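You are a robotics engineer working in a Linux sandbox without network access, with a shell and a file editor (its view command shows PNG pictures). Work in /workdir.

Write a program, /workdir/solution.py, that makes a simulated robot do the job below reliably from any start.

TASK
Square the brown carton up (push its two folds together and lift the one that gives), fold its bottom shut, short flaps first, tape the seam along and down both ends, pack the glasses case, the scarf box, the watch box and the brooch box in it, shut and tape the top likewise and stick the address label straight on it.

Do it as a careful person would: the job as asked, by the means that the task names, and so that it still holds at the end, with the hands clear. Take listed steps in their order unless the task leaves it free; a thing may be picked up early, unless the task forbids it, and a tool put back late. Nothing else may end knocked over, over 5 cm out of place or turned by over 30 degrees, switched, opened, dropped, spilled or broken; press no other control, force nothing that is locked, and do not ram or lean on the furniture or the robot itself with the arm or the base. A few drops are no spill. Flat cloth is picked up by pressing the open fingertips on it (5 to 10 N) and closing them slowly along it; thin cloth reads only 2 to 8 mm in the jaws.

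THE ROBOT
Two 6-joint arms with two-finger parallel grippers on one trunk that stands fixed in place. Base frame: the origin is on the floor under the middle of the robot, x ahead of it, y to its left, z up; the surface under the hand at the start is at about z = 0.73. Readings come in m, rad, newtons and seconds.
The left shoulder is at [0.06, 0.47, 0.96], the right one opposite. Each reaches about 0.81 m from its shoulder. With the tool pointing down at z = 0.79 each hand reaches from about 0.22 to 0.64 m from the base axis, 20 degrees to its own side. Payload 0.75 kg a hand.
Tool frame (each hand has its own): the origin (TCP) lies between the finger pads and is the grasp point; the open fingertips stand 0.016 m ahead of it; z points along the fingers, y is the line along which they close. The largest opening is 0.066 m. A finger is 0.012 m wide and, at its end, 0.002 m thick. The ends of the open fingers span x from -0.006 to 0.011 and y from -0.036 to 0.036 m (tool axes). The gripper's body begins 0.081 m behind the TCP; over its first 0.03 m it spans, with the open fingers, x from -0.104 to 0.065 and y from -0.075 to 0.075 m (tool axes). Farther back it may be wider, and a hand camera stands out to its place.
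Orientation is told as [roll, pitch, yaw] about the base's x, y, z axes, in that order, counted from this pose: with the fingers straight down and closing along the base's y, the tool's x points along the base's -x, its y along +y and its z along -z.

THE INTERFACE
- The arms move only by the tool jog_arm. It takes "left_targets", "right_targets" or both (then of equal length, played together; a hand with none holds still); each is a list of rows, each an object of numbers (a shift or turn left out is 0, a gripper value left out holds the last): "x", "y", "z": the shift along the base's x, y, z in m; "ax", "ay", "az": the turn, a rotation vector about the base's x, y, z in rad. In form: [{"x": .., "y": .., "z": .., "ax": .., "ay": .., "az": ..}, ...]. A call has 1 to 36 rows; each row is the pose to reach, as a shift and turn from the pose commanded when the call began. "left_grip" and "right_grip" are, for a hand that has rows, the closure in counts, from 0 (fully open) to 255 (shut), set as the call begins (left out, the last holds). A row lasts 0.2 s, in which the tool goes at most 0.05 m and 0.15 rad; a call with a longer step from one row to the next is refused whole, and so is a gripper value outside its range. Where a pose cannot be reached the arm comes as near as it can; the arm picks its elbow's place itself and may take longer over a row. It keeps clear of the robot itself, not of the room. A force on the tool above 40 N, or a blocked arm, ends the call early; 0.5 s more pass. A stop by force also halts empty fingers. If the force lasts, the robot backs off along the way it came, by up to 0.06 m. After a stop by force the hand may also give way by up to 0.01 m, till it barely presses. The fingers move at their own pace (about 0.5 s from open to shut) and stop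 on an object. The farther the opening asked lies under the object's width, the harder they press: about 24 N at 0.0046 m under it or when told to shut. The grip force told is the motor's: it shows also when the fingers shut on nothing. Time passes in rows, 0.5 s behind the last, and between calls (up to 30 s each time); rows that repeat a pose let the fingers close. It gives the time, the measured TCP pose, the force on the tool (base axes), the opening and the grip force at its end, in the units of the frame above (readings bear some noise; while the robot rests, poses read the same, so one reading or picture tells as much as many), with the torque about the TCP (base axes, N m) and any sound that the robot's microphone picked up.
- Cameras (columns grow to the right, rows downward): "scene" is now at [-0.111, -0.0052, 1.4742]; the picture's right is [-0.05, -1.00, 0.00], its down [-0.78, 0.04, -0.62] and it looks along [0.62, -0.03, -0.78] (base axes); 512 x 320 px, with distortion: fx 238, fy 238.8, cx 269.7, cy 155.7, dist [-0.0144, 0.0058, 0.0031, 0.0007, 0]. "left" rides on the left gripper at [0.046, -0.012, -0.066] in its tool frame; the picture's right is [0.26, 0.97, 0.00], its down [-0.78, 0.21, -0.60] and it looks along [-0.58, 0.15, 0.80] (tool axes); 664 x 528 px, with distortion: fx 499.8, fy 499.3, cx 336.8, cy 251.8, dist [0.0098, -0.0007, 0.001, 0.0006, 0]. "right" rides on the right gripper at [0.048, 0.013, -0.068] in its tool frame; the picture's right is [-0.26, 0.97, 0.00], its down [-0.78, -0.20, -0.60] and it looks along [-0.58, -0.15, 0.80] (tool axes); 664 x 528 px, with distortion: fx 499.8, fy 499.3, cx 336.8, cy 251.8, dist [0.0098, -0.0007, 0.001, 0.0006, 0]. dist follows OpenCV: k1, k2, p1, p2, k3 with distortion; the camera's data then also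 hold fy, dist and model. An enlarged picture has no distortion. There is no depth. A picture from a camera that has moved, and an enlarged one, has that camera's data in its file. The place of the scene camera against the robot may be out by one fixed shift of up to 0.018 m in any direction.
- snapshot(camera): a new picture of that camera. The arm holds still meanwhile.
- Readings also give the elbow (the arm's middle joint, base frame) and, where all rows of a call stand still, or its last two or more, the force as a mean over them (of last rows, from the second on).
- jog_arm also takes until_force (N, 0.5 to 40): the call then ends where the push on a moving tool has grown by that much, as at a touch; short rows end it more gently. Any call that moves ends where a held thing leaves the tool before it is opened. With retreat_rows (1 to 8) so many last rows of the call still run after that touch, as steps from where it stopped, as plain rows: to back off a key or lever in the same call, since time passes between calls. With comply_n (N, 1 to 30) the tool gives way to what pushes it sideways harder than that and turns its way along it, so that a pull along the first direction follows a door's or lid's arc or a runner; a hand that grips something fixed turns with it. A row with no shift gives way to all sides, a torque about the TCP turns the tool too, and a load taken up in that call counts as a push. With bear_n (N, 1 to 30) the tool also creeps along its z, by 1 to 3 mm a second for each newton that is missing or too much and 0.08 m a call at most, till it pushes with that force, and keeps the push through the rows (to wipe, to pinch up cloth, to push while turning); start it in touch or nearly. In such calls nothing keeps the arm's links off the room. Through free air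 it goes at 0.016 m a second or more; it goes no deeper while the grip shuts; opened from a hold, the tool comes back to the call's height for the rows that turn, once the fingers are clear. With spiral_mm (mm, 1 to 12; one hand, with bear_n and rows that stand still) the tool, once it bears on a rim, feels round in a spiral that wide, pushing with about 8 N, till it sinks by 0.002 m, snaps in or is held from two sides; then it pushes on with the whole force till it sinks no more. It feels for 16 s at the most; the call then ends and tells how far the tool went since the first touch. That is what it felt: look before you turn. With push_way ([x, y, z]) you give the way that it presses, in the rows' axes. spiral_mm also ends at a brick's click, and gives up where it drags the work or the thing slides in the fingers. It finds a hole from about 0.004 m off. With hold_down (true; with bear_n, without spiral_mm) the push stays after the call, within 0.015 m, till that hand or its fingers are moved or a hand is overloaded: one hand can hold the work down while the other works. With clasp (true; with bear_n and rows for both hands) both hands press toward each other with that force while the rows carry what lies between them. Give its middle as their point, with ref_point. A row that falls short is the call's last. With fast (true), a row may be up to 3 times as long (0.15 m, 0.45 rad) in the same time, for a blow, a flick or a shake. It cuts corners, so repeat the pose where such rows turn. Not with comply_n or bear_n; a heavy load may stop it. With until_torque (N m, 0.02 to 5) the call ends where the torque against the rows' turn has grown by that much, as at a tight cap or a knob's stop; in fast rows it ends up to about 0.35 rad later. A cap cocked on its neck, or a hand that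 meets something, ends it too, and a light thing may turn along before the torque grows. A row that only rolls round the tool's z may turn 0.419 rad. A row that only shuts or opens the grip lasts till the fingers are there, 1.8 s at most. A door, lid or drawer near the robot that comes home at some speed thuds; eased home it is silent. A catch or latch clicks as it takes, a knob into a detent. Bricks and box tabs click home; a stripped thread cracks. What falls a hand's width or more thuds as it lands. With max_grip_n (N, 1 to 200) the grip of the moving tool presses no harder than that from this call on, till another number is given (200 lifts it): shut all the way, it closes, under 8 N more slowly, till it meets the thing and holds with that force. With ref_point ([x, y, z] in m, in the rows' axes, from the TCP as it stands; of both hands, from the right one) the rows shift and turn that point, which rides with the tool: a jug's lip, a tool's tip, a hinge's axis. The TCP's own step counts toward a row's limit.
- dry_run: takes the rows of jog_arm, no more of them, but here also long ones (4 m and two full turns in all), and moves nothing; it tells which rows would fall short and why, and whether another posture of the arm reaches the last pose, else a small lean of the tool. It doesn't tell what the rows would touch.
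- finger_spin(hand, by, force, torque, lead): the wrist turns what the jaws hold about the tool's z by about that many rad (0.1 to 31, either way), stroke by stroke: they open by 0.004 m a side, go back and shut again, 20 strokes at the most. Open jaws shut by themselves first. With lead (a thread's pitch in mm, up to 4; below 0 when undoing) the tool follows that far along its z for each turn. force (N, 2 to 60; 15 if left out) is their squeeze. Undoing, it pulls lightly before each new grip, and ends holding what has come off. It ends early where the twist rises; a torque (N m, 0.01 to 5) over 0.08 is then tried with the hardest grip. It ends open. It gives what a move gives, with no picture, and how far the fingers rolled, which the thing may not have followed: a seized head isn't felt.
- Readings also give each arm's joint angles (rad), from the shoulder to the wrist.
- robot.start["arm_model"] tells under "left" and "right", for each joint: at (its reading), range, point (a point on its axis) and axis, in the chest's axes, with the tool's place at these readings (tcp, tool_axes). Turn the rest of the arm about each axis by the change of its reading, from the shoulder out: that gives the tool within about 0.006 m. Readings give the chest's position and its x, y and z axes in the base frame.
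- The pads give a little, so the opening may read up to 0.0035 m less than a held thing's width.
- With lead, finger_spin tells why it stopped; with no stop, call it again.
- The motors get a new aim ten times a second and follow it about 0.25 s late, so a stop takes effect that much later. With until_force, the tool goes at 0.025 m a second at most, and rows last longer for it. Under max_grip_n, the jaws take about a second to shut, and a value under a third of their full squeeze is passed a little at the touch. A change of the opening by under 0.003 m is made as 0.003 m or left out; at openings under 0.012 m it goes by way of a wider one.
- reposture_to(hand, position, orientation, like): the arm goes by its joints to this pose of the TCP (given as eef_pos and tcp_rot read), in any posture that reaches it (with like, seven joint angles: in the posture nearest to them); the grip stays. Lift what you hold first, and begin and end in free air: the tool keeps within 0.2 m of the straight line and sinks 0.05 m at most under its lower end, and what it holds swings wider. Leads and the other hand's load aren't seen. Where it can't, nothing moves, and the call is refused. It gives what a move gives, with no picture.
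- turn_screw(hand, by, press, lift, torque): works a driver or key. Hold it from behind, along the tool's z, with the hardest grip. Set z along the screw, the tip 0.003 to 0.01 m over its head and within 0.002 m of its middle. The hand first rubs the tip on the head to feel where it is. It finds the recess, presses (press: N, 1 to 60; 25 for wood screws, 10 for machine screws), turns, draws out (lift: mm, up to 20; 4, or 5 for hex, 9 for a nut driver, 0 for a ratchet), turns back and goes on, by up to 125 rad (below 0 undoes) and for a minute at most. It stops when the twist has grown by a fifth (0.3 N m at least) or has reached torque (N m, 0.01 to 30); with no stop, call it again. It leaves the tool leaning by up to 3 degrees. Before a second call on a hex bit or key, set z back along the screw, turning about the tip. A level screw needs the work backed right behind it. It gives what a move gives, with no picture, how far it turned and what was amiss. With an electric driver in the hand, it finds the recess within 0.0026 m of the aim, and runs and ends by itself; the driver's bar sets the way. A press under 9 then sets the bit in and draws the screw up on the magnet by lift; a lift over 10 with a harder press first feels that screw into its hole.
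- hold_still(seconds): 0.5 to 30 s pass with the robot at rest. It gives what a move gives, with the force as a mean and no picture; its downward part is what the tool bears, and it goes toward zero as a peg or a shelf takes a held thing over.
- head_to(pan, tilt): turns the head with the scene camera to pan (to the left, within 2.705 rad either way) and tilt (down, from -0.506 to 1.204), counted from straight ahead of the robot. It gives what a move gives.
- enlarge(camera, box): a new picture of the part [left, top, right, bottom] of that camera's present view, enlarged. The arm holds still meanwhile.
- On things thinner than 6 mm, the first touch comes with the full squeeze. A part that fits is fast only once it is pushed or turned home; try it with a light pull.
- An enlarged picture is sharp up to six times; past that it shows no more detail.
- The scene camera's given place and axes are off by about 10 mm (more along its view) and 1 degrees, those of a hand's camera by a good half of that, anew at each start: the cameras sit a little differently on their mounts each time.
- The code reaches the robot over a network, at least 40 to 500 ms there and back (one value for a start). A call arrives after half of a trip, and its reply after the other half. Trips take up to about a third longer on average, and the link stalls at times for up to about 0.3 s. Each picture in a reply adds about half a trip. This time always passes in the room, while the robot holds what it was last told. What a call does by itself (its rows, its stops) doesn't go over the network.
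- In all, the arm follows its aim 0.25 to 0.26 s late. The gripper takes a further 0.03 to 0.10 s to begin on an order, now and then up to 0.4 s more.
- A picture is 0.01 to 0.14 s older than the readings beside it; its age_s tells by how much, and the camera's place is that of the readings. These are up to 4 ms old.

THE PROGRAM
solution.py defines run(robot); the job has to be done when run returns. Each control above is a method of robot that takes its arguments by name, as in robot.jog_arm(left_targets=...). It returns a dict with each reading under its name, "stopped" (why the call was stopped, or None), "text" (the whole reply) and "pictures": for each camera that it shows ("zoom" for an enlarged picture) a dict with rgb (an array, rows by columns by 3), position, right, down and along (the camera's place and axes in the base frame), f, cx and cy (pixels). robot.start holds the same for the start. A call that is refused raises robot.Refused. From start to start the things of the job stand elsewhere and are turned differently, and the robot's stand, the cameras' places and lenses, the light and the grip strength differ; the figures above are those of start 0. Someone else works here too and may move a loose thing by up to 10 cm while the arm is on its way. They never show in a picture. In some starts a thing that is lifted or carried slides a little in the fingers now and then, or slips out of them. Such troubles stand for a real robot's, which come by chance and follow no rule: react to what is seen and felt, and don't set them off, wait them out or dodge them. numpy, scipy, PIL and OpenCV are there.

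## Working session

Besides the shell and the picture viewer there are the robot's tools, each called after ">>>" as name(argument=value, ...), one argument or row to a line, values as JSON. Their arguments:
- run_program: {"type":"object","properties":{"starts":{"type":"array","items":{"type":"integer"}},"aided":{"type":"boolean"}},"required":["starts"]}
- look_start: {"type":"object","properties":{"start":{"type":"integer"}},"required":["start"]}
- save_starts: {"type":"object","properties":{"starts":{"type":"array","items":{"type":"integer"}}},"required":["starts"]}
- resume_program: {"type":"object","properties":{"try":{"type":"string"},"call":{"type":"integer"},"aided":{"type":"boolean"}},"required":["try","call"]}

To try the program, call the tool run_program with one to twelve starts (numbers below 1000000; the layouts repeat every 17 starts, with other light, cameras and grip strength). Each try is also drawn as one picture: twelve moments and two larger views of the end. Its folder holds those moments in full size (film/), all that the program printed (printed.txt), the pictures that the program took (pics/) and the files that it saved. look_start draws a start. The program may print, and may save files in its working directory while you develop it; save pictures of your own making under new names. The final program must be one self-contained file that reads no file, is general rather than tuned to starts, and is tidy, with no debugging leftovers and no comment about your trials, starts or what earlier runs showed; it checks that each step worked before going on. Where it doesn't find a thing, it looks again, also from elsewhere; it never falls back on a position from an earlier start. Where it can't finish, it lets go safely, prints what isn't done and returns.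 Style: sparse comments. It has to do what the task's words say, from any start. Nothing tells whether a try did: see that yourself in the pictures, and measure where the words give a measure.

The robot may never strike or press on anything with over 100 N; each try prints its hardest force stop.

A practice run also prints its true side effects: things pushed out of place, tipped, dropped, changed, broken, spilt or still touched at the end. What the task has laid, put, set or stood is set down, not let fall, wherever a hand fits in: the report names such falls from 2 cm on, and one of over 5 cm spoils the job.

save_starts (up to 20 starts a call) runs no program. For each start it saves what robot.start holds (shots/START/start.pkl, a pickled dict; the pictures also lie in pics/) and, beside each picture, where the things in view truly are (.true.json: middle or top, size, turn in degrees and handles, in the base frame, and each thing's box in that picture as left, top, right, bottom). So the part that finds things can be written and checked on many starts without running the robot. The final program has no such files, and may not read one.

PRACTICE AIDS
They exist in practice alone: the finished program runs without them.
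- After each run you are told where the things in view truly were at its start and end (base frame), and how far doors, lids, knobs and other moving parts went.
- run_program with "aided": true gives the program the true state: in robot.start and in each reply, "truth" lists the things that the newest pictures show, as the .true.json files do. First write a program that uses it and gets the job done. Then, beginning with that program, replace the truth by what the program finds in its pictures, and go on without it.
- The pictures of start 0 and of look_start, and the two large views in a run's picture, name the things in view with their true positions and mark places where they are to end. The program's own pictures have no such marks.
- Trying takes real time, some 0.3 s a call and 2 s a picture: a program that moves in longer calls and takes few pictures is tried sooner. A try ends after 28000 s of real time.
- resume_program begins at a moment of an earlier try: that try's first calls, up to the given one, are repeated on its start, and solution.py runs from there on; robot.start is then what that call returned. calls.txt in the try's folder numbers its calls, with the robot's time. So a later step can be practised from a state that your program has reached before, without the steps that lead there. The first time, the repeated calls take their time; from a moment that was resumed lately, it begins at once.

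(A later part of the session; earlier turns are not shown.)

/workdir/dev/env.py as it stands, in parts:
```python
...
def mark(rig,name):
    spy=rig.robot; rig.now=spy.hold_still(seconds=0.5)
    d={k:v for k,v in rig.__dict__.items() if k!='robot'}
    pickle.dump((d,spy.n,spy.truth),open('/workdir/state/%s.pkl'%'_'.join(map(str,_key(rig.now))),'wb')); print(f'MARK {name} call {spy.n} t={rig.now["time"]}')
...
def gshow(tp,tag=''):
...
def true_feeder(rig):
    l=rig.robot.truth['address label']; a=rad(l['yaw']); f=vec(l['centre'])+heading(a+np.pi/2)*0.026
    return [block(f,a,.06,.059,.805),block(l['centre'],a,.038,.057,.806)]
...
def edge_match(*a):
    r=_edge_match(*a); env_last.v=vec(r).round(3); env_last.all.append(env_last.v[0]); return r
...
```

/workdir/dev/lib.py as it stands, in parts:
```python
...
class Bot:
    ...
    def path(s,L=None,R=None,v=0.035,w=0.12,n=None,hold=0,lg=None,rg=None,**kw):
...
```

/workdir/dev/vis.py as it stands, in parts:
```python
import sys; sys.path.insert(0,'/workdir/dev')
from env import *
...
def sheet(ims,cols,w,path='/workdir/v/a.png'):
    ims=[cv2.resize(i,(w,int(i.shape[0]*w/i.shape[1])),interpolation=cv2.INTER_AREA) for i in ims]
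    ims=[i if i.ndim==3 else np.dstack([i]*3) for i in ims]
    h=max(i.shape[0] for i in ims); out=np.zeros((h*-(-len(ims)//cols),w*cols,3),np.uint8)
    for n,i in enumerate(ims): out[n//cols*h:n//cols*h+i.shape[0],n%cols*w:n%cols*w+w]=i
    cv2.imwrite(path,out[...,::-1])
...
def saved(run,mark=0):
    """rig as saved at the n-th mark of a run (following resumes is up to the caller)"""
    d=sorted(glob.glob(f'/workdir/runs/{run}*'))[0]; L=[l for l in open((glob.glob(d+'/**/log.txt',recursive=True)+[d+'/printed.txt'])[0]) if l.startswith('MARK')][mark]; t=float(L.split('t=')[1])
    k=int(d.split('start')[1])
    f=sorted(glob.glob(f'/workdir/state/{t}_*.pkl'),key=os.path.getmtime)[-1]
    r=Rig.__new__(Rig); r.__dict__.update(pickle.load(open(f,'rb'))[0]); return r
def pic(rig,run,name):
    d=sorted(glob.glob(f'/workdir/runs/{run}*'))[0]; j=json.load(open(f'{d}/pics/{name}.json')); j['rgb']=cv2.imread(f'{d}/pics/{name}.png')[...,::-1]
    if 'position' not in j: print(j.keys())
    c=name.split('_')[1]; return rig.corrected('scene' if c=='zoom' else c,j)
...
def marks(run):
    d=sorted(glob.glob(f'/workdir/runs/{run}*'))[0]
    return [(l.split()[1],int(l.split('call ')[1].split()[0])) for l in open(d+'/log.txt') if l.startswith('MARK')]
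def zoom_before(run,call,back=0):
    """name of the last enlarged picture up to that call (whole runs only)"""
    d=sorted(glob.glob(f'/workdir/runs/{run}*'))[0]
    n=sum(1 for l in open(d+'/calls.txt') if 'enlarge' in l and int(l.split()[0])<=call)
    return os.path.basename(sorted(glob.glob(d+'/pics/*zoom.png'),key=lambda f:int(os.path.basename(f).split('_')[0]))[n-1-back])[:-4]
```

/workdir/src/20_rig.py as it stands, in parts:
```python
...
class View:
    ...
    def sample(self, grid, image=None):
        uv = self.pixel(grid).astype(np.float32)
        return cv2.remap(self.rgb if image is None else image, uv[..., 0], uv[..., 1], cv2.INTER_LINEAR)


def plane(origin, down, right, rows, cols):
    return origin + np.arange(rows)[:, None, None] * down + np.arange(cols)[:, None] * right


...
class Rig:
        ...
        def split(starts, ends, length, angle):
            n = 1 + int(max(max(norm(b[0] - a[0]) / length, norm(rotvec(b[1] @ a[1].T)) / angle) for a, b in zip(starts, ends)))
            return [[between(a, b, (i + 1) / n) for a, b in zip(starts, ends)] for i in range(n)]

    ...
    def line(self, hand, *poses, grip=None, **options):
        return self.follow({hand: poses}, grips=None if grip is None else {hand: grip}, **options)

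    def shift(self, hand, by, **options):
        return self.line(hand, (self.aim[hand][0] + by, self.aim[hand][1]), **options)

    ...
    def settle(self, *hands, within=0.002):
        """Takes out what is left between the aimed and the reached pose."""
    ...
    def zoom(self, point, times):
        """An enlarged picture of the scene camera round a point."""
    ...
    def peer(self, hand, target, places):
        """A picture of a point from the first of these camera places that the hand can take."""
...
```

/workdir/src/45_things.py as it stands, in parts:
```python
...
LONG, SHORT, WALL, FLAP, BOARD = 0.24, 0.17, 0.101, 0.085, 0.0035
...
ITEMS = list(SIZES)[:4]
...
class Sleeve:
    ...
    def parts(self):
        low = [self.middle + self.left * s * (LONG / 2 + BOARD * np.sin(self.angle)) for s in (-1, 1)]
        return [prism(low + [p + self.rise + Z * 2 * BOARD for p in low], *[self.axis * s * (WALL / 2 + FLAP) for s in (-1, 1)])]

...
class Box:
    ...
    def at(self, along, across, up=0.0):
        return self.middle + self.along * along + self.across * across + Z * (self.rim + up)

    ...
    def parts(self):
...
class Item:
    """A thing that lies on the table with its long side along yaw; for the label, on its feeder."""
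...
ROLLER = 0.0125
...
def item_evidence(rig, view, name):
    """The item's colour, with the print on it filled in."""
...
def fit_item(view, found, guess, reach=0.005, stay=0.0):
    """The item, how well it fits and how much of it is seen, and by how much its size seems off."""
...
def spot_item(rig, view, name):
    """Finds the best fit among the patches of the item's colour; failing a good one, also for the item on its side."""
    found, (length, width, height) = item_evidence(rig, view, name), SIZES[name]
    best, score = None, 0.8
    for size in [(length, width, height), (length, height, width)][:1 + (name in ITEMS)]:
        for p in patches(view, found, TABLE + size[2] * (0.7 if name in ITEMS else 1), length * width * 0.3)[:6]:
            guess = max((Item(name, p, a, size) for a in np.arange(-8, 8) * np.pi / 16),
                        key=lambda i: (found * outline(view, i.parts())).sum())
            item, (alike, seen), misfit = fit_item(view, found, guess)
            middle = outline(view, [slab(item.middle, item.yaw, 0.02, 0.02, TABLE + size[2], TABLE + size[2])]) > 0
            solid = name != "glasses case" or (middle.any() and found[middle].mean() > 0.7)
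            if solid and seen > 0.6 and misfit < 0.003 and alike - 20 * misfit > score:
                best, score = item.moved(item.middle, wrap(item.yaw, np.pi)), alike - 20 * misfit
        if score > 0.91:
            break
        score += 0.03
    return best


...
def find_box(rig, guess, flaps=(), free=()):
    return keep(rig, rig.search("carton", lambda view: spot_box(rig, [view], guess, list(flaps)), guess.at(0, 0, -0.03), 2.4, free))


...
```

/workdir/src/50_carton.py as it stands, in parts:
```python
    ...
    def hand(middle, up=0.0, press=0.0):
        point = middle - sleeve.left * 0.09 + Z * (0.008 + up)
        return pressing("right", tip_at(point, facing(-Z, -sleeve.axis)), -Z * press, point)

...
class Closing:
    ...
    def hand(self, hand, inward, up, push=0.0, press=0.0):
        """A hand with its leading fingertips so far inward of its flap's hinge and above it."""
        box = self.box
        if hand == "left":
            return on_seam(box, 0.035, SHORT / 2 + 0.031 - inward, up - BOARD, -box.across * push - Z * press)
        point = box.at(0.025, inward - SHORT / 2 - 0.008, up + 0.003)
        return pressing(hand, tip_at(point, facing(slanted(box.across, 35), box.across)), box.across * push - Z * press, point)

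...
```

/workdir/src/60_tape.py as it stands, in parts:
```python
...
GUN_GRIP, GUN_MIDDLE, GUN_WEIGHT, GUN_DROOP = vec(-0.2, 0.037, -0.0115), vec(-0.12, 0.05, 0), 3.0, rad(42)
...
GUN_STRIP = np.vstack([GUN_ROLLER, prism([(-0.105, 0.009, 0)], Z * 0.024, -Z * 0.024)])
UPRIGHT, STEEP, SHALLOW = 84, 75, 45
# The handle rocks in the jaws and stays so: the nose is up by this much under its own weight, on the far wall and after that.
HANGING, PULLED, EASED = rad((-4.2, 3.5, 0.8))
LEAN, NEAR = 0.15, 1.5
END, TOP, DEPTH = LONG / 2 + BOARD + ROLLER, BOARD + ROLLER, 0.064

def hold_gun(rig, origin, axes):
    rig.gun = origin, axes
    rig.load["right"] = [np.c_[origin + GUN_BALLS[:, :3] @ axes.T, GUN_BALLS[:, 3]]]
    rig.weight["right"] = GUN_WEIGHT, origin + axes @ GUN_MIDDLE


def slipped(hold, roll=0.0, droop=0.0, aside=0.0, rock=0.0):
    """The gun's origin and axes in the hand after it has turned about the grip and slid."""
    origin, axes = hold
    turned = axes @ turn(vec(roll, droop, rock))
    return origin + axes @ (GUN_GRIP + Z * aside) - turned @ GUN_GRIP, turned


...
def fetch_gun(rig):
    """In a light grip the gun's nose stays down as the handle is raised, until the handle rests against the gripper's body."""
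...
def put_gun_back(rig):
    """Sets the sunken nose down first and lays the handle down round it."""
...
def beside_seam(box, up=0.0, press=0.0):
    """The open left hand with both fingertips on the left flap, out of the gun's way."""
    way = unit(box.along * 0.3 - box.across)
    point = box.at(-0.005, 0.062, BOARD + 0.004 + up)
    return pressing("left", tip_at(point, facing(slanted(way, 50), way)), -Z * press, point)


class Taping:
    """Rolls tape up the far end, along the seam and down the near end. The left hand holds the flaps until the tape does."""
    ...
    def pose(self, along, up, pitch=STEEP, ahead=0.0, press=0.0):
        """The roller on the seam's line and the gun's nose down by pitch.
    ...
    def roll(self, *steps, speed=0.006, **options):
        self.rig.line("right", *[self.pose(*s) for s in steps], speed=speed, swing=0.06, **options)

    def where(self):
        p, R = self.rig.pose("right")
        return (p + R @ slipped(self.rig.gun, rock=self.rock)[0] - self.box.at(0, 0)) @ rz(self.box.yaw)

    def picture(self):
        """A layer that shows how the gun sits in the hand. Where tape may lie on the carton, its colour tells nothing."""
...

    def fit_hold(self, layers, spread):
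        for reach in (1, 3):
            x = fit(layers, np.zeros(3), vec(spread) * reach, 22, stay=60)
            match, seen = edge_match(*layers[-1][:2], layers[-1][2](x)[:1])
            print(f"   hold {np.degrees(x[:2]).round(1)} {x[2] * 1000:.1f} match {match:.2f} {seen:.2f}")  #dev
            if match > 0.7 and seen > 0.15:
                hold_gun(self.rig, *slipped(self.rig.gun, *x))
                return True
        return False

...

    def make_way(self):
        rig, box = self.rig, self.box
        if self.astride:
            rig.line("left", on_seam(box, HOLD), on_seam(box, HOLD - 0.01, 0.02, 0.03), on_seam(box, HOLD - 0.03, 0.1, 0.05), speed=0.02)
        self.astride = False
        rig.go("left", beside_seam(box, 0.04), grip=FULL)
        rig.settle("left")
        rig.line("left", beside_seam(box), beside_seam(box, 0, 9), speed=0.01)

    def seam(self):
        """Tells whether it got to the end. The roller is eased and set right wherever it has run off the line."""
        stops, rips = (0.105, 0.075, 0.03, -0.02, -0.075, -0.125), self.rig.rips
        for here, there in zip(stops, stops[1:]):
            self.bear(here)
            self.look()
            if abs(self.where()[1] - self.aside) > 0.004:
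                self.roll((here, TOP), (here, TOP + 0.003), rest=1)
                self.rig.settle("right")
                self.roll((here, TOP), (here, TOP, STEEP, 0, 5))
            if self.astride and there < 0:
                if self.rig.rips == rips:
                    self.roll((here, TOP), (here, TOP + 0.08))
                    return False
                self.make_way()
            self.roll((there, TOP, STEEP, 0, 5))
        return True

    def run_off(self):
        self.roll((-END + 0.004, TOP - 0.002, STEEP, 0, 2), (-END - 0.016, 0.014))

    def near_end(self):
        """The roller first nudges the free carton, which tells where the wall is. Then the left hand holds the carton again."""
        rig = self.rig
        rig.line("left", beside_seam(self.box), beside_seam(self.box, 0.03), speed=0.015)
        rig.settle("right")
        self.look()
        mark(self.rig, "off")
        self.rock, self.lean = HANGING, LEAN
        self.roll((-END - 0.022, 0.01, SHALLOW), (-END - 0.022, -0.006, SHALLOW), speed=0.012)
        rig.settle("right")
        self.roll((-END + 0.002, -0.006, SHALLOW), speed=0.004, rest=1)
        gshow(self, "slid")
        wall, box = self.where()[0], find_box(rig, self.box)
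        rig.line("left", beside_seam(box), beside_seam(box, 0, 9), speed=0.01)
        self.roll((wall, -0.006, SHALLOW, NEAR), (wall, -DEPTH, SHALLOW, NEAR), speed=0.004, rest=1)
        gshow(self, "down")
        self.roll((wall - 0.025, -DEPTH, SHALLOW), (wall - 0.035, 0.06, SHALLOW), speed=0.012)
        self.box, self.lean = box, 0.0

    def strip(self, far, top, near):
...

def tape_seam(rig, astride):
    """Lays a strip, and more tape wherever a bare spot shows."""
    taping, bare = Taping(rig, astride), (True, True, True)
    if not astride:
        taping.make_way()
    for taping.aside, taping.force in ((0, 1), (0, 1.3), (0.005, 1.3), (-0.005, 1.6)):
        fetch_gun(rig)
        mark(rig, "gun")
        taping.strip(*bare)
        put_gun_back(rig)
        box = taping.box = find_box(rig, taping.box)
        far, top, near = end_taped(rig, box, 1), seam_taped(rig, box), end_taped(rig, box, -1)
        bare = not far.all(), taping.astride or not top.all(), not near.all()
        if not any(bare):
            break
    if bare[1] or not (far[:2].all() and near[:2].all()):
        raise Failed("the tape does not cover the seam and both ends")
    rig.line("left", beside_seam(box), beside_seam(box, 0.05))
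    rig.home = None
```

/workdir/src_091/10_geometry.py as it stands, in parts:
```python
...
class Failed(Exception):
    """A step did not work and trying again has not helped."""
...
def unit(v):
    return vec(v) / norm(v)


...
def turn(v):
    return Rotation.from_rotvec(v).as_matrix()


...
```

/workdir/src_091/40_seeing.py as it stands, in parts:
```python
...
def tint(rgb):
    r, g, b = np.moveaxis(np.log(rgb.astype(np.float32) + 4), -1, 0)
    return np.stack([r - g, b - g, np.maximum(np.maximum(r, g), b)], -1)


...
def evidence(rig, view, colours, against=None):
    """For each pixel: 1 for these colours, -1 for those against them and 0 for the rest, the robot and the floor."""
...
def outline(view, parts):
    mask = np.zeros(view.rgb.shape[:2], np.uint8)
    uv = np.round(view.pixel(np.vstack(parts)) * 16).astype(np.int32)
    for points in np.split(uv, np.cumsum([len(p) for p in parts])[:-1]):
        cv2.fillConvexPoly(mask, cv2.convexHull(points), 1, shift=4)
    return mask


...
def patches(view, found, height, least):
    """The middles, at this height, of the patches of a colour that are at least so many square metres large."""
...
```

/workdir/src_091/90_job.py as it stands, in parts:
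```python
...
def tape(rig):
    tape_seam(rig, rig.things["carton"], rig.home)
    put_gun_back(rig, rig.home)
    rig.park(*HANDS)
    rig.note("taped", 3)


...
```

View /workdir/v/a.png

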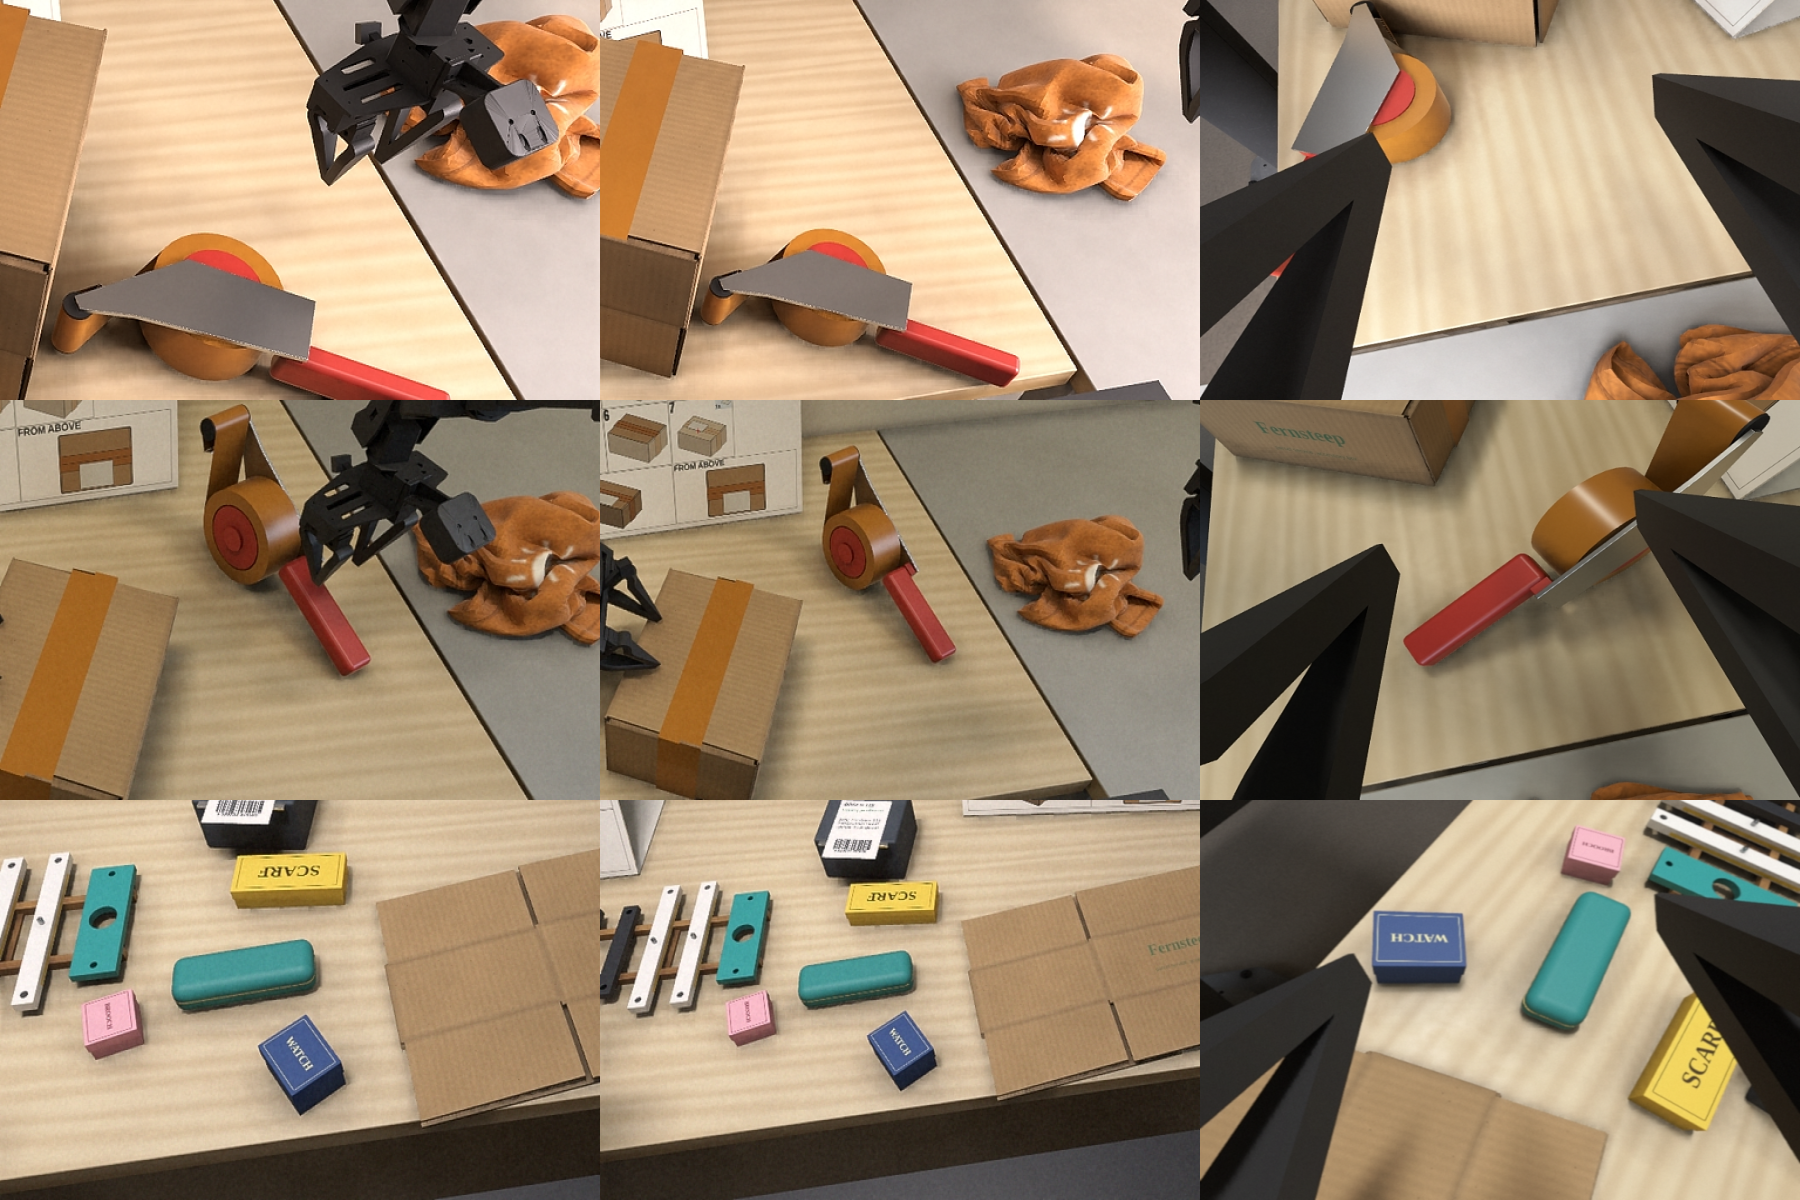

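```bash
cd /workdir && grep -h "match" runs/104_start*/log.txt | sed 's/.*match //' | awk '{printf "%d ", $1*20}' | tr ' ' '\n' | sort -n | uniq -c | awk '{printf "%.2f:%d ",$2/20,$1}'; echo; grep -A2 "MARK gun" runs/104_start4/log.txt | grep -E "MARK|hold" | cut -c1-70; cat > /tmp/t.py <<'E'
import sys; sys.path.insert(0,'/workdir/dev')
from vis import *
ms=marks('104_start4'); i=[n for n,m in enumerate(ms) if m[1]==904][0]
rig=saved('104_start4',i); ims=[]
calls=[int(l.split()[0]) for l in open('/workdir/runs/104_start4/calls.txt') if 'enlarge' in l and int(l.split()[0])>904][:2]
for c in calls:
    v=pic(rig,'104_start4',zoom_before('104_start4',c)); e=evidence(rig,v,['red','tape']); ims+=[v.rgb,np.uint8(127+127*e)]
rig=saved('091_start2',0)
fs=sorted(glob.glob('/workdir/runs/104_start2/pics/*zoom.png'),key=lambda f:int(os.path.basename(f).split('_')[0]))
v=pic(rig,'104_start2',os.path.basename(fs[-3])[:-4]); found=item_evidence(rig,v,'address label')
ims+=[v.rgb,np.uint8(127+127*found)]
size=SIZES['address label']
for p in patches(v,found,TABLE+size[2],size[0]*size[1]*.3)[:6]:
    g=max((Item('address label',p,a,size) for a in np.arange(-8,8)*np.pi/16),key=lambda i:(found*outline(v,i.parts())).sum())
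    it,al,mis=fit_item(v,found,g); print(p,it.middle,al,mis)
sheet(ims,4,450)
E
python /tmp/t.py
```

```text
0.45:1 0.50:1 0.55:4 0.60:6 0.65:18 0.70:18 0.75:32 0.80:50 0.85:69 0.90:62 0.95:21 
MARK gun call 154 t=268.5
   hold [-9.3 -7.7] -1.6 match 0.92 0.58
MARK gun call 261 t=430.3
   hold [-5.7 -2.8] 3.0 match 0.95 0.62
MARK gun call 308 t=522.0
   hold [-5.7 -1.1] 0.8 match 0.92 0.64
MARK gun call 655 t=1131.6
   hold [-5.   2.7] -4.8 match 0.88 0.60
MARK gun call 743 t=1270.4
   hold [-6.9 -1.1] 0.8 match 0.90 0.55
MARK gun call 791 t=1364.2
   hold [-7.2 -1.2] 0.5 match 0.89 0.55
MARK gun call 839 t=1458.5
   hold [-5.3  1.8] -1.8 match 0.91 0.57
MARK gun call 904 t=1582.7
   hold [-7.9 -0.9] 6.3 match 0.56 0.59
   hold [16.9 18.2] -12.6 match 0.70 0.73
[0.721 0.515 0.805] [0.737 0.542 0.73 ] (np.float32(0.82978725), np.float64(0.3748574144486692)) 0.014622887168966446
[0.693 0.186 0.805] [0.696 0.185 0.73 ] (np.float32(0.98828125), np.float64(0.74963163064833)) 0.0026727764833081634
[ 0.697 -0.127  0.805] [ 0.74  -0.035  0.73 ] (np.float32(0.92170817), np.float64(0.4993573264781491)) 0.003368477331887999
[0.517 0.427 0.805] [0.491 0.402 0.73 ] (np.float32(0.5243363), np.float64(0.9996515679442509)) 0.011387049618460869
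[0.518 0.379 0.805] [0.501 0.402 0.73 ] (np.float32(0.5009225), np.float64(0.9996465182043125)) 0.011264061763290052
```

View /workdir/v/a.png

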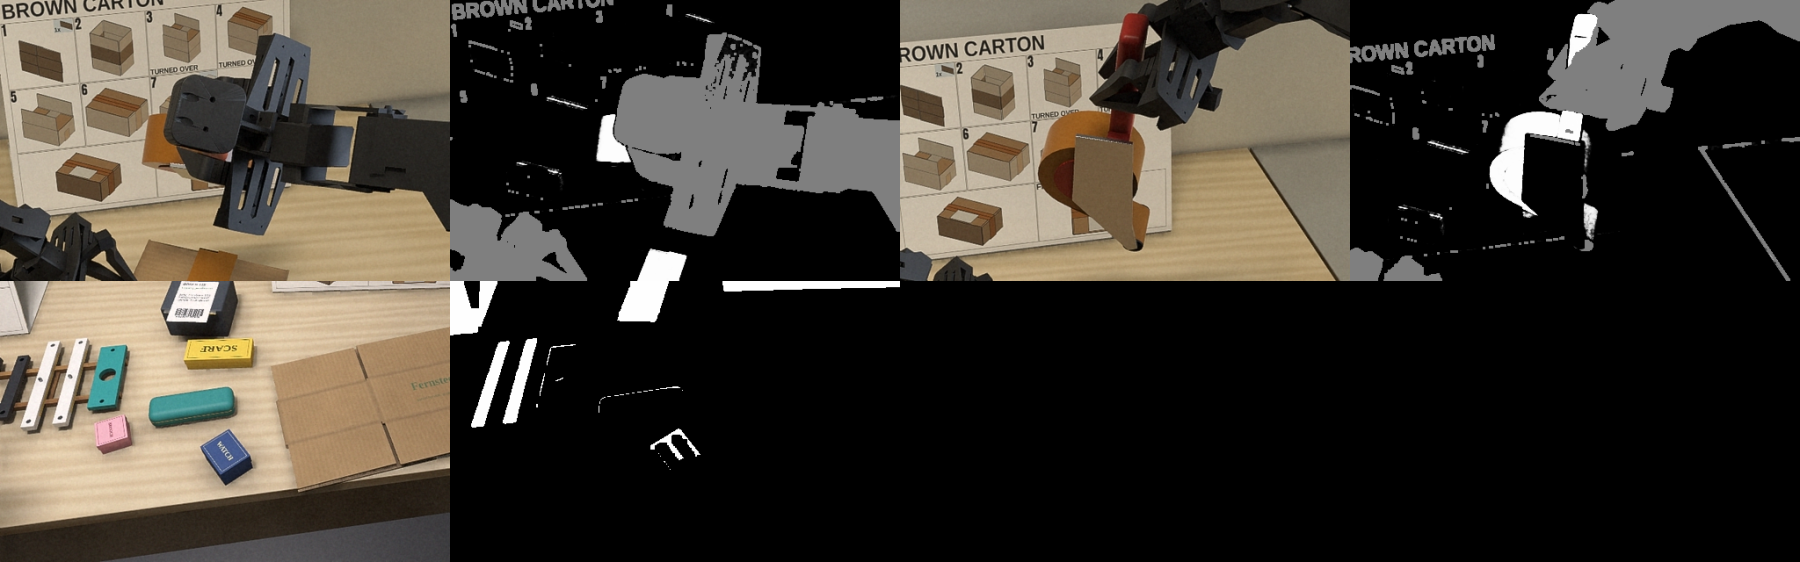

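```bash
cd /workdir && for k in 0 1 3 4 5 6 7 8 9 10 11; do echo -n "$k: "; grep -A1 "MARK gun" runs/104_start$k/log.txt | grep hold | sed 's/ *hold //; s/ match//; s/\[ */[/; s/  */ /g' | awk '{$NF=""; printf "%s|",$0}'; echo; done | cut -c1-330; grep -n "def holding" -A6 src/*.py; grep -h "red tape gun" runs/104_start*/printed.txt | head -0
```

```text
0: [-7.1 -3.8] -5.4 0.95 |[-4.1 -1.3] 1.6 0.96 |[-6.8 -2.4] 0.9 0.96 |[-5.6 -1.4] 1.0 0.96 |[-11.1 -6.6] -1.1 0.94 |[-10.5 -3.9] -5.2 0.93 |[-7.3 -1.7] 0.2 0.95 |[-5.2 -0.4] -3.0 0.96 |
1: [-4. -1.5] 4.7 0.95 |[-4.9 -1.3] 3.6 0.95 |[-5.6 -1.1] 4.3 0.95 |[-6.8 -1. ] 4.2 0.95 |
3: [-6.4 -2.7] 4.6 0.95 |[-6.1 -1.3] 2.4 0.94 |[-7.4 -1.2] 1.9 0.95 |[-8. -0.7] 2.2 0.94 |[-7.6 1.1] -1.2 0.95 |[-13.1 -0.5] 1.0 0.91 |[-15.2 -3.2] 1.5 0.90 |[-14.1 -0.1] 1.7 0.91 |[-15.3 -1.6] 3.1 0.90 |
4: [-9.3 -7.7] -1.6 0.92 |[-5.7 -2.8] 3.0 0.95 |[-5.7 -1.1] 0.8 0.92 |[-5. 2.7] -4.8 0.88 |[-6.9 -1.1] 0.8 0.90 |[-7.2 -1.2] 0.5 0.89 |[-5.3 1.8] -1.8 0.91 |[-7.9 -0.9] 6.3 0.56 |
5: [-5.6 -1.7] 0.8 0.94 |[-8.1 -2.5] -4.5 0.94 |[-7.9 -0.9] -0.3 0.93 |[-8.4 -1. ] 0.5 0.93 |[-9.8 -1.2] 0.6 0.93 |[-16.3 -0.7] -1.2 0.90 |[-17.2 -0.7] -1.1 0.89 |[-16.5 -0.3] -6.7 0.88 |
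6: [-6.3 -0.8] -1.0 0.89 |[-8.5 -1.6] 5.3 0.90 |[-8.9 -0.3] 2.8 0.90 |[-8. -0.7] 2.4 0.91 |[-8.9 0.3] 3.3 0.91 |[-6.3 -3.6] 7.0 0.80 |[-9.8 -0.2] 3.7 0.87 |[-11.6 1.1] 1.6 0.88 |[-7.2 2. ] 2.8 0.77 |
7: [-8.9 -3.9] -6.1 0.87 |[-11.1 -3.1] -4.5 0.87 |[-8.3 -0.4] 1.0 0.89 |[-9. 0.1] 2.0 0.90 |[-11.8 -3.9] 0.6 0.85 |[-14.6 -4.4] -0.4 0.84 |[-12.5 -2.8] -7.6 0.84 |
8: [-6.8 -0.4] -2.2 0.91 |[-5.5 -1.4] 1.9 0.88 |[-6.6 -1.8] 2.2 0.87 |[-5.8 -1.3] 1.6 0.88 |[-5.8 0.5] -1.5 0.88 |[-1.8 6.1] -0.4 0.82 |[-6.9 -1. ] 0.8 0.88 |[-2.5 -1.2] 1.7 0.87 |[-5.1 -4.4] 4.2 0.88 |[-4.3 -1.2] 1.6 0.88 |[-4.4 -1.1] 1.7 0.87 |
9: [-5.1 -0.1] 4.3 0.87 |[-6.5 -0.1] 4.0 0.87 |[-4.5 0.2] 0.8 0.89 |[-6.1 -0.2] 3.6 0.88 |
10: [-9.2 -3.3] 5.3 0.88 |[-10.2 0.1] -0.1 0.90 |[-13.8 -3.3] 2.2 0.85 |[-12. -2.3] 2.4 0.86 |[-9.1 1.5] 1.9 0.90 |
11: [-5.9 -1.2] 2.9 0.89 |[-7.9 -0.9] 2.6 0.89 |[-8.3 -1. ] 2.6 0.88 |[-9. -0.9] 3.0 0.88 |
src/70_pack.py:116:def holding(rig, hand):
src/70_pack.py-117-    return len(rig.load[hand]) > 0 and rig.width(hand) > 0.012
src/70_pack.py-118-
src/70_pack.py-119-
src/70_pack.py-120-def take(rig, hand, item, hold):
src/70_pack.py-121-    """Tells whether the item is in the hand."""
src/70_pack.py-122-    item = hover_over(rig, hand, item, lambda seen: item_grasp(seen, *hold), FULL)
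```

```bash
cd /workdir && python - <<'E'
s=open('src/60_tape.py').read()
s=s.replace('''    turned = axes @ turn(vec(roll, droop, rock))''','''    turned = axes @ turn(vec(roll + rock / np.tan(GUN_DROOP), droop, rock))''')
s=s.replace("LEAN, NEAR = 0.15, 1.5\n","LEAN, NEAR = 0.1, 2.4\n").replace("BOARD + ROLLER, 0.064","BOARD + ROLLER, 0.06")
s=s.replace("UPRIGHT, STEEP, SHALLOW = 84, 75, 45","UPRIGHT, STEEP, SHALLOW = 86, 75, 45")
a=s.index("    def fit_hold(self"); b=s.index("    def make_way(self):")
s=s[:a]+'''    def fit_hold(self, layers, spread, good):
        for reach in (1, 3):
            x = fit(layers, np.zeros(3), vec(spread) * reach, 22, stay=60)
            match, seen = edge_match(*layers[-1][:2], layers[-1][2](x)[:1])
            print(f"   hold {np.degrees(x[:2]).round(1)} {x[2] * 1000:.1f} match {match:.2f} {seen:.2f}", end="")  #dev
            if match > good and seen > 0.15 and abs(x).max() < 0.3:
                hold_gun(self.rig, *slipped(self.rig.gun, *x))
                return True
        return False

    def look(self):
        self.box = find_box(self.rig, self.box)
        self.fit_hold([self.picture()], (0.002, 0.025, 0.0003), 0.7)
        gshow(self)

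    def arrive(self):
        self.rock = HANGING
        for along in (0.12, 0.1, 0.13):
            layers = []
            for pitch in (SHALLOW, STEEP):
                self.rig.go("right", self.pose(along, 0.09, pitch), pace=0.6)
                layers.append(self.picture())
            if self.fit_hold(layers, (0.07, 0.06, 0.007), 0.76):
                self.box = find_box(self.rig, self.box)
                return
        raise Failed("the tape gun is not seen in the hand")

    def correct(self, error):
        """The roller is so far, in the carton's axes, from where it was thought to be."""
        origin, axes = self.rig.gun
        hold_gun(self.rig, origin + rz(self.box.yaw) @ error @ self.rig.pose("right")[1], axes)

    def bear(self, along, up, pitch, ahead, press):
        """Presses the roller on the carton, and learns from where it comes to rest how far it is from the hand."""
        out = unit((-ahead, 0, press))
        for _ in range(8):
            self.roll((along, up, pitch, ahead, press), rest=1)
            miss = np.clip((self.where() - (along, 0, up)) @ out, -0.005, 0.01)
            self.correct(-out * miss)
            print(f"   give {miss * 1000:.1f}", end="")  #dev
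            if abs(miss) < 0.002:
                return
        raise Failed("the roller does not come to bear on the carton")

    def bear_on_line(self, along, up=TOP, pitch=STEEP, ahead=0, press=5):
        """The roller is eased and set right if it has run off the seam's line."""
        self.bear(along, up, pitch, ahead, press)
        self.look()
        if abs(self.where()[1] - self.aside) > 0.004:
            self.roll((along, up, pitch), (along - 0.003 * np.sign(ahead), up + 0.003 * np.sign(press), pitch), rest=1)
            self.rig.settle("right")
            self.roll((along, up, pitch), (along, up, pitch, ahead, press))
            gshow(self, "righted")

    def far_end(self):
        self.roll((END + 0.014, 0.04, UPRIGHT), (END + 0.014, -DEPTH, UPRIGHT), speed=0.012)
        self.rig.settle("right")
        gshow(self, "before")
        self.rock = PULLED
        self.bear_on_line(END, -DEPTH, UPRIGHT, -3, 0)
        self.roll((END, -0.004, UPRIGHT - 4, -3), speed=0.005, rest=1)
        gshow(self, "up")
        self.rock = EASED
        self.roll((END + 0.004, 0.002), (END, TOP + 0.018), (0.105, TOP + 0.018), speed=0.01)
        self.rig.settle("right")

'''+s[b:]
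a=s.index("    def seam(self):"); b=s.index("def tape_seam(")
s=s[:a]+'''    def seam(self):
        """Tells whether it got to the end."""
        stops, rips = (0.105, 0.075, 0.03, -0.02, -0.075, -0.125), self.rig.rips
        for here, there in zip(stops, stops[1:]):
            self.bear_on_line(here)
            if self.astride and there < 0:
                if self.rig.rips == rips:
                    self.roll((here, TOP), (here, TOP + 0.08))
                    return False
                self.make_way()
            self.roll((there, TOP, STEEP, 0, 5))
        return True

    def near_end(self):
        """The jaws bear little more than the push that the tape needs, so the roller feels for the wall from well off."""
        self.roll((-END + 0.004, TOP - 0.002, STEEP, 0, 2), (-END - 0.016, 0.014))
        self.rig.settle("right")
        self.look()
        mark(self.rig, "off")
        self.rock, self.lean = HANGING, LEAN
        self.roll((-END - 0.022, 0.01, SHALLOW), (-END - 0.022, -0.008, SHALLOW), speed=0.012)
        self.rig.settle("right")
        self.correct(X * 0.008)
        for depth in (0.008, 0.033, DEPTH):
            self.bear(-END, -depth, SHALLOW, NEAR, 0)
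            gshow(self, "wall")
        self.roll((-END - 0.025, -DEPTH, SHALLOW), (-END - 0.035, 0.06, SHALLOW), speed=0.012)
        self.lean = 0.0

    def strip(self, far, top, near):
        self.arrive()
        if far:
            self.far_end()
        if top and not self.seam():
            return
        if near and not top:
            self.rock = EASED
            self.roll((0.05, 0.06), (-0.09, 0.06), (-0.09, TOP + 0.018), speed=0.02)
            self.bear_on_line(-0.09)
        if near:
            self.near_end()
        else:
            self.rig.shift("right", Z * 0.08, speed=0.012)


def taped(view, middles, down, across):
    """Which of these spots show tape: it is redder than the card on either side."""
    redness = tint(view.rgb) @ np.float32((1, -1, 0))
    strip, card = [view.sample(vec([[m + down * a + across * b * s for a in (-0.004, 0, 0.004) for b in offsets for s in (-1, 1)]
                                    for m in middles]), redness) for offsets in ((0.002, 0.007, 0.012), (0.036, 0.04, 0.044))]
    print("   cells", (np.median(strip, 1) - np.median(card, 1)).round(2))  #dev
    return np.median(strip, 1) - np.median(card, 1) > 0.12


def seam_taped(rig, box):
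    """Which stretches of the seam, from the near end on, show tape."""
    spots = [box.at(a, b, BOARD) for a in np.linspace(-0.108, 0.108, 10) for b in (-0.012, -0.006, 0.006, 0.012)]
    view = rig.zoom(box.at(-0.02, 0), 3.2)
    shares = view.sample(vec(spots).reshape(10, 4, 3), evidence(rig, view, ["tape"], ["carton", "table"])).mean(1)
    print("   cells", shares.round(1))  #dev
    return shares > 0.2


def end_taped(rig, box, end):
    """The far end is out of the scene camera's view, so the right hand goes and looks."""
    spots = [box.at(end * (LONG / 2 + BOARD), 0, -depth) for depth in (0.01, 0.03, 0.049)]
    if end < 0:
        view = rig.zoom(spots[1], 4)
    else:
        view = rig.peer("right", spots[1], [box.at(*at) for at in ((0.21, 0, 0.12), (0.19, -0.03, 0.14), (0.19, -0.08, 0.13), (0.17, -0.04, 0.15))])
    rig.walls = getattr(rig, "walls", []) + [view.sample(plane(box.at(end * (LONG / 2 + BOARD), .07, .015), -Z * .0005, -box.across * .0005, 200, 280))]; cv2.imwrite("walls.png", np.hstack(rig.walls)[..., ::-1])  #dev
    return taped(view, spots, Z, box.across) if view else np.ones(3, bool)


'''+s[b:]
a=s.index("def tape_seam(")
s=s[:a]+'''def tape_seam(rig, astride):
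    """Lays a strip, and more tape wherever a bare spot shows."""
    taping, far, top, near = Taping(rig, astride), *np.zeros((3, 3), bool)
    if not astride:
        taping.make_way()
    for taping.aside, taping.force in ((0, 1), (0, 1.2), (0.005, 1.2), (-0.005, 1.4)):
        fetch_gun(rig)
        mark(rig, "gun")
        taping.strip(not far.all(), not top.all(), not near.all())
        put_gun_back(rig)
        box = taping.box = find_box(rig, taping.box)
        far = far if far.all() else end_taped(rig, box, 1)
        top, near = seam_taped(rig, box) & (not taping.astride), end_taped(rig, box, -1)
        if far.all() and top.all() and near.all():
            break
    if not (far[:2].all() and top.all() and near[:2].all()):
        raise Failed("the tape does not cover the seam and both ends")
    rig.line("left", beside_seam(box), beside_seam(box, 0.05))
    rig.home = None
'''
s=s.replace('''def taped(view, middles, down, across):
    """Which of these spots show tape: it is redder than the card on either side."""
    redness = tint(view.rgb) @ np.float32((1, -1, 0))
    strip, card = [view.sample(vec([[m + down * a + across * b * s''','''def taped(view, middles, across):
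    """Which of these spots on a wall show tape: it is redder than the card on either side."""
    redness = tint(view.rgb) @ np.float32((1, -1, 0))
    strip, card = [view.sample(vec([[m + Z * a + across * b * s''').replace("taped(view, spots, Z, box.across)","taped(view, spots, box.across)")
open('src/60_tape.py','w').write(s)
s=open('src/45_things.py').read()
s=s.replace("if solid and seen > 0.6 and misfit < 0.003 and","if solid and seen > 0.6 and misfit < (0.003 if name in ITEMS else 0.005) and")
open('src/45_things.py','w').write(s)
E
for k in 0 4 7; do echo == $k; grep -v -E "hold|TRUE|heard|cells|MARK (gun|off)" runs/104_start$k/log.txt | sed -n '/MARK 5/,$p' | cut -c1-200 | grep -v -E "^(touch|lifted|in |   fit)" | head -60; done | head -120
```

```text
== 0
MARK 5:shut_and_tape_the_bottom cpu 21 call 460 t=827.7
clasped: c=[ 0.433 -0.185  0.866] long=[-0.92  0.4  -0.  ] up=[-0. -0. -1.] wall 91 B 91 90 90 90 T ? ? 1 0
turned: c=[ 0.42  -0.204  0.932] long=[ 1.   -0.09 -0.01] up=[ 0.   -0.06  1.  ] wall 91 B 90 90 90 90 T ? ? 1 0
down: c=[ 0.418 -0.203  0.794] long=[ 1.   -0.09 -0.  ] up=[-0.01 -0.09  1.  ] wall 91 B 90 90 90 90 T ? ? 1 0
MARK 6:turn_it_upright cpu 1 call 476 t=856.0
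splayed: c=[ 0.41  -0.203  0.783] long=[ 1.   -0.05  0.  ] up=[-0.  0.  1.] wall ? B 90 ? 90 90 T 0 0 -81 -80
MARK 7:spread_the_top's_long_flaps cpu 1 call 488 t=888.1
   [490] miss scarf box #1 [0.802 0.913]
   [491] miss scarf box #2 [0.804 0.914]
   [492] miss scarf box #3 [0.804 0.912]
   [493] miss scarf box #4 [0.807 0.909]
relay glasses case left [180.   0.] [0.309 0.06  0.73 ] 0.0
   hover [0.2 0.6] 0.4 [1.   0.39]
      glass [0.329, 0.086, 0.818] -65.0 tilt 0
   [514] miss scarf box #1 [0.803 0.913]
   [515] miss scarf box #2 [0.803 0.909]
   [516] miss scarf box #3 [0.801 0.917]
   [517] miss scarf box #4 [0.801 0.913]
pack glasses case [0. 0.]
   hover [1.4 0.5] 0.2 [1.   0.41]
      glass [0.303, 0.062, 0.817] 0.0 tilt 0
      glass [0.374, -0.17, 0.763] 178.0 tilt 11
out: c=[ 0.41  -0.203  0.783] long=[ 1.   -0.05  0.  ] up=[-0.    0.01  1.  ] wall 91 B ? 90 ? 90 T 0 0 -47 -47
[544] r p=[ 0.395 -0.201 0.978] e=[ 1 -1 0] er=[-0 -0 0] F=[ 1 -0 -3] w=0.0588
   [546] miss scarf box #1 [0.802 0.911]
   [547] miss scarf box #2 [0.807 0.908]
   [549] miss scarf box #3 [0.804 0.913]
   [550] miss scarf box #4 [0.81  0.908]
relay watch box left [180.   0.] [0.309 0.06  0.73 ] 0.0
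   hover [-0.3  0.9] -0.2 [1.   0.59]
      watch [0.262, 0.272, 0.82] 138.0 tilt 0
   [563]>> stopped in row 10 (left hand): the held thing left the tool; the commanded pose is now the measured one
     F [0.1, 0.2, 0.9] [1.8, -1.3, 1.4] qL [1.021, 0.59, 0.0, 1.466, -0.031, 1.143, 1.037] qR [-0.611, -0.206, 0.0, 1.927, 0.0, 1.421, -0.618]
Carrying on: stopped in row 10 (left hand): the held thing left the tool; the commanded pose is now the measured one
   [571]>> stopped in row 2 (left hand): the force on the tool passed its limit at 46 N (the readings are from after the stop); the commanded pose is now the measured one
     F [0.4, -2.0, 5.3] [0.6, -0.6, -0.1] qL [1.025, 0.679, 0.0, 1.497, -0.03, 0.99, 1.037] qR [-0.613, -0.208, 0.0, 1.929, 0.0, 1.419, -0.618]
Packing on: stopped in row 2 (left hand): the force on the tool passed its limit at 46 N (the readings are from after the stop); the commanded pose is now the measured one
trouble: c=[ 0.41  -0.203  0.783] long=[ 1.   -0.05  0.  ] up=[-0.  0.  1.] wall 91 B 90 90 ? 90 T ? 0 ? -47
   [581] miss scarf box #1 [0.8   0.912]
   [582] miss scarf box #2 [0.806 0.912]
   [583] miss scarf box #3 [0.804 0.914]
   [584] miss scarf box #4 [0.809 0.904]
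   [587] miss scarf box #5 [0.958 0.901]
   [590] miss scarf box #6 [0.958 0.901]
Trouble: the scarf box is not seen as it should be
['pack:247', 'items_left:216', 'find_item:276', '_s:113', 'search:315']
trouble: c=[0. 0. 0.] long=[1. 0. 0.] up=[0. 0. 1.] wall ? B ? ? ? ? T ? ? -47 ?
   [601] miss scarf box #1 [0.799 0.914]
   [602] miss scarf box #2 [0.804 0.914]
   [603] miss scarf box #3 [0.803 0.913]
   [604] miss scarf box #4 [0.806 0.909]
relay watch box left [0. 0.] [0.309 0.06  0.73 ] 0.0
   hover [ 0.7 -0. ] 0.3 [1.   0.59]
      watch [0.308, 0.074, 0.82] 177.0 tilt 0
   [630] miss scarf box #1 [0.8   0.913]
   [631] miss scarf box #2 [0.803 0.914]
   [632] miss scarf box #3 [0.805 0.915]
   [633] miss scarf box #4 [0.809 0.905]
pack watch box [0. 0.]
   hover [ 2.  -0.5] 0.4 [1.   0.59]
== 4
MARK 5:shut_and_tape_the_bottom cpu 14 call 349 t=602.7
clasped: c=[ 0.447 -0.187  0.866] long=[-0.92  0.39 -0.  ] up=[ 0.  0. -1.] wall 89 B 90 90 90 90 T ? ? 0 0
turned: c=[ 0.423 -0.206  0.931] long=[ 1.   -0.08 -0.02] up=[ 0.01 -0.07  1.  ] wall 89 B 90 90 90 90 T ? ? 0 0
down: c=[ 0.423 -0.207  0.793] long=[ 1.   -0.07 -0.01] up=[ 0.   -0.08  1.  ] wall 89 B 90 90 90 90 T ? ? 0 0
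MARK 6:turn_it_upright cpu 1 call 365 t=628.9
splayed: c=[ 0.414 -0.204  0.783] long=[ 1.   -0.03 -0.  ] up=[ 0. -0.  1.] wall ? B ? 90 90 90 T 0 0 -81 -80
MARK 7:spread_the_top's_long_flaps cpu 1 call 375 t=657.5
relay watch box left [180.   0.] [0.321 0.06  0.73 ] 0.0
   hover [-1.1 -0.2] 0.2 [1.   0.34]
      watch [0.312, 0.091, 0.82] -47.0 tilt 0
pack watch box [ 0. 10.]
   hover [-3.  -0.1] 1.2 [1.   0.65]
      watch [0.32, 0.06, 0.813] 0.0 tilt 3
      watch [0.488, -0.242, 0.77] 1.0 tilt 18
out: c=[ 0.414 -0.204  0.782] long=[ 1.   -0.03  0.  ] up=[-0. -0.  1.] wall 89 B 90 ? 90 ? T 0 0 -48 -47
[411] r p=[ 0.452 -0.213 0.977] e=[-1 1 -1] er=[-0 0 -0] F=[ 0 0 -2] w=0.0625
relay glasses case left [0. 0.] [0.321 0.06  0.73 ] 0.0
   hover [0.7 0.4] 0.3 [1.  0.4]
      glass [0.397, 0.134, 0.816] -91.0 tilt 0
pack glasses case [0. 0.]
   hover [-4.  0.] 0.0 [1.   0.35]
      glass [0.319, 0.06, 0.817] 180.0 tilt 0
      glass [0.38, -0.17, 0.761] -2.0 tilt 13
out: c=[ 0.414 -0.203  0.782] long=[ 1.   -0.03 -0.  ] up=[ 0. -0.  1.] wall 89 B ? 90 ? 90 T 0 0 -48 -47
[453] r p=[ 0.396 -0.198 0.977] e=[ 2 -0 -1] er=[-0 0 -0] F=[ 1 1 -3] w=0.0588
relay brooch box left [0. 0.] [0.321 0.06  0.73 ] 22.5
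   hover [-0.2 -0.3] -0.0 [1.   0.43]
      brooc [0.368, 0.289, 0.744] 111.0 tilt 0
   [464]>> stopped in row 1 (left hand): the held thing left the tool; the commanded pose is now the measured one
     F [0.1, -0.6, -2.1] [2.4, -0.8, 0.5] qL [0.534, 0.283, 0.0, 2.058, -0.009, 0.808, 2.396] qR [-0.616, -0.218, 0.0, 1.943, 0.012, 1.398, -0.668]
Carrying on: stopped in row 1 (left hand): the held thing left the tool; the commanded pose is now the measured one
Packing on: the brooch box has left the hand
trouble: c=[ 0.414 -0.203  0.783] long=[ 1.   -0.03  0.  ] up=[-0.  0.  1.] wall 89 B 90 90 90 90 T ? 0 ? -47
relay brooch box left [0. 0.] [0.321 0.06  0.73 ] 22.5
   hover [-0.2  0.1] -0.1 [1.   0.47]
      brooc [0.365, 0.289, 0.813] 111.0 tilt 0
pack brooch box [90. 10.]
   hover [-1.7 -0. ] -0.0 [1.   0.93]
      brooc [0.32, 0.06, 0.814] -158.0 tilt 0
      watch [0.489, -0.243, 0.757] 1.0 tilt 0 brooc [0.497, -0.172, 0.766] 176.0 tilt 17
out: c=[ 0.414 -0.204  0.782] long=[ 1.   -0.03  0.  ] up=[-0.  0.  1.] wall 89 B 90 ? 90 90 T 0 0 -47 -47
[519] r p=[ 0.46 -0.198 0.976] e=[ 1 -1 -2] er=[-0 -0 -0] F=[ 0 0 -3] w=0.0588
relay scarf box left [0. 0.] [0.321 0.06  0.73 ] 0.0
   hover [ 1.1 -0.4] -0.2 [1.  0.3]
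      scarf [0.496, 0.225, 0.812] 97.0 tilt 1
pack scarf box [0. 0.]
   hover [-1.5 -0.6] 0.4 [1.   0.35]
      scarf [0.317, 0.06, 0.815] 180.0 tilt 0
      glass [0.379, -0.17, 0.755] -1.0 tilt 0 scarf [0.375, -0.237, 0.76] -2.0 tilt 12
out: c=[ 0.414 -0.203  0.782] long=[ 1.   -0.03 -0.  ] up=[ 0. -0.  1.] wall 89 B ? 90 90 ? T 0 0 -47 -47
[565] r p=[ 0.39 -0.211 0.977] e=[ 1 1 -1] er=[-0 0 -0] F=[ 0 1 -3] w=0.0611
MARK 8:pack_the_four_things cpu 9 call 567 t=999.3
swung: c=[ 0.402 -0.17   0.785] long=[ 0.93 -0.38 -0.02] up=[ 0.02 -0.01  1.  ] wall 89 B 90 ? 90 90 T 0 -1 -47 -47
MARK 9:turn_it_for_taping cpu 1 call 578 t=1014.6
level True [ 0.4   -0.172] l88.6 l89.9 ? f90.0 b90.1 up [0. 0.] l e=[-8 -8 14] F=[-2 -0  6] r e=[-0  1  5] F=[-0 -0  7]
shorts [ 44. -47.  28. -50.]: c=[ 0.4   -0.172  0.782] long=[ 0.92 -0.39  0.  ] up=[-0.  0.  1.] wall 89 B 90 ? 90 ? T 42 43 -47 -47
level False [ 0.4   -0.172] l88.6 l89.9 ? f90.0 b90.1 up [0. 0.] l e=[ 3 -1  6] F=[-3  6  5] r e=[-0  5  6] F=[-1  2  7]
bent: c=[ 0.4   -0.172  0.782] long=[ 0.92 -0.38  0.  ] up=[0. 0. 1.] wall 89 B 90 ? 90 90 T 123 130 -47 ?
```

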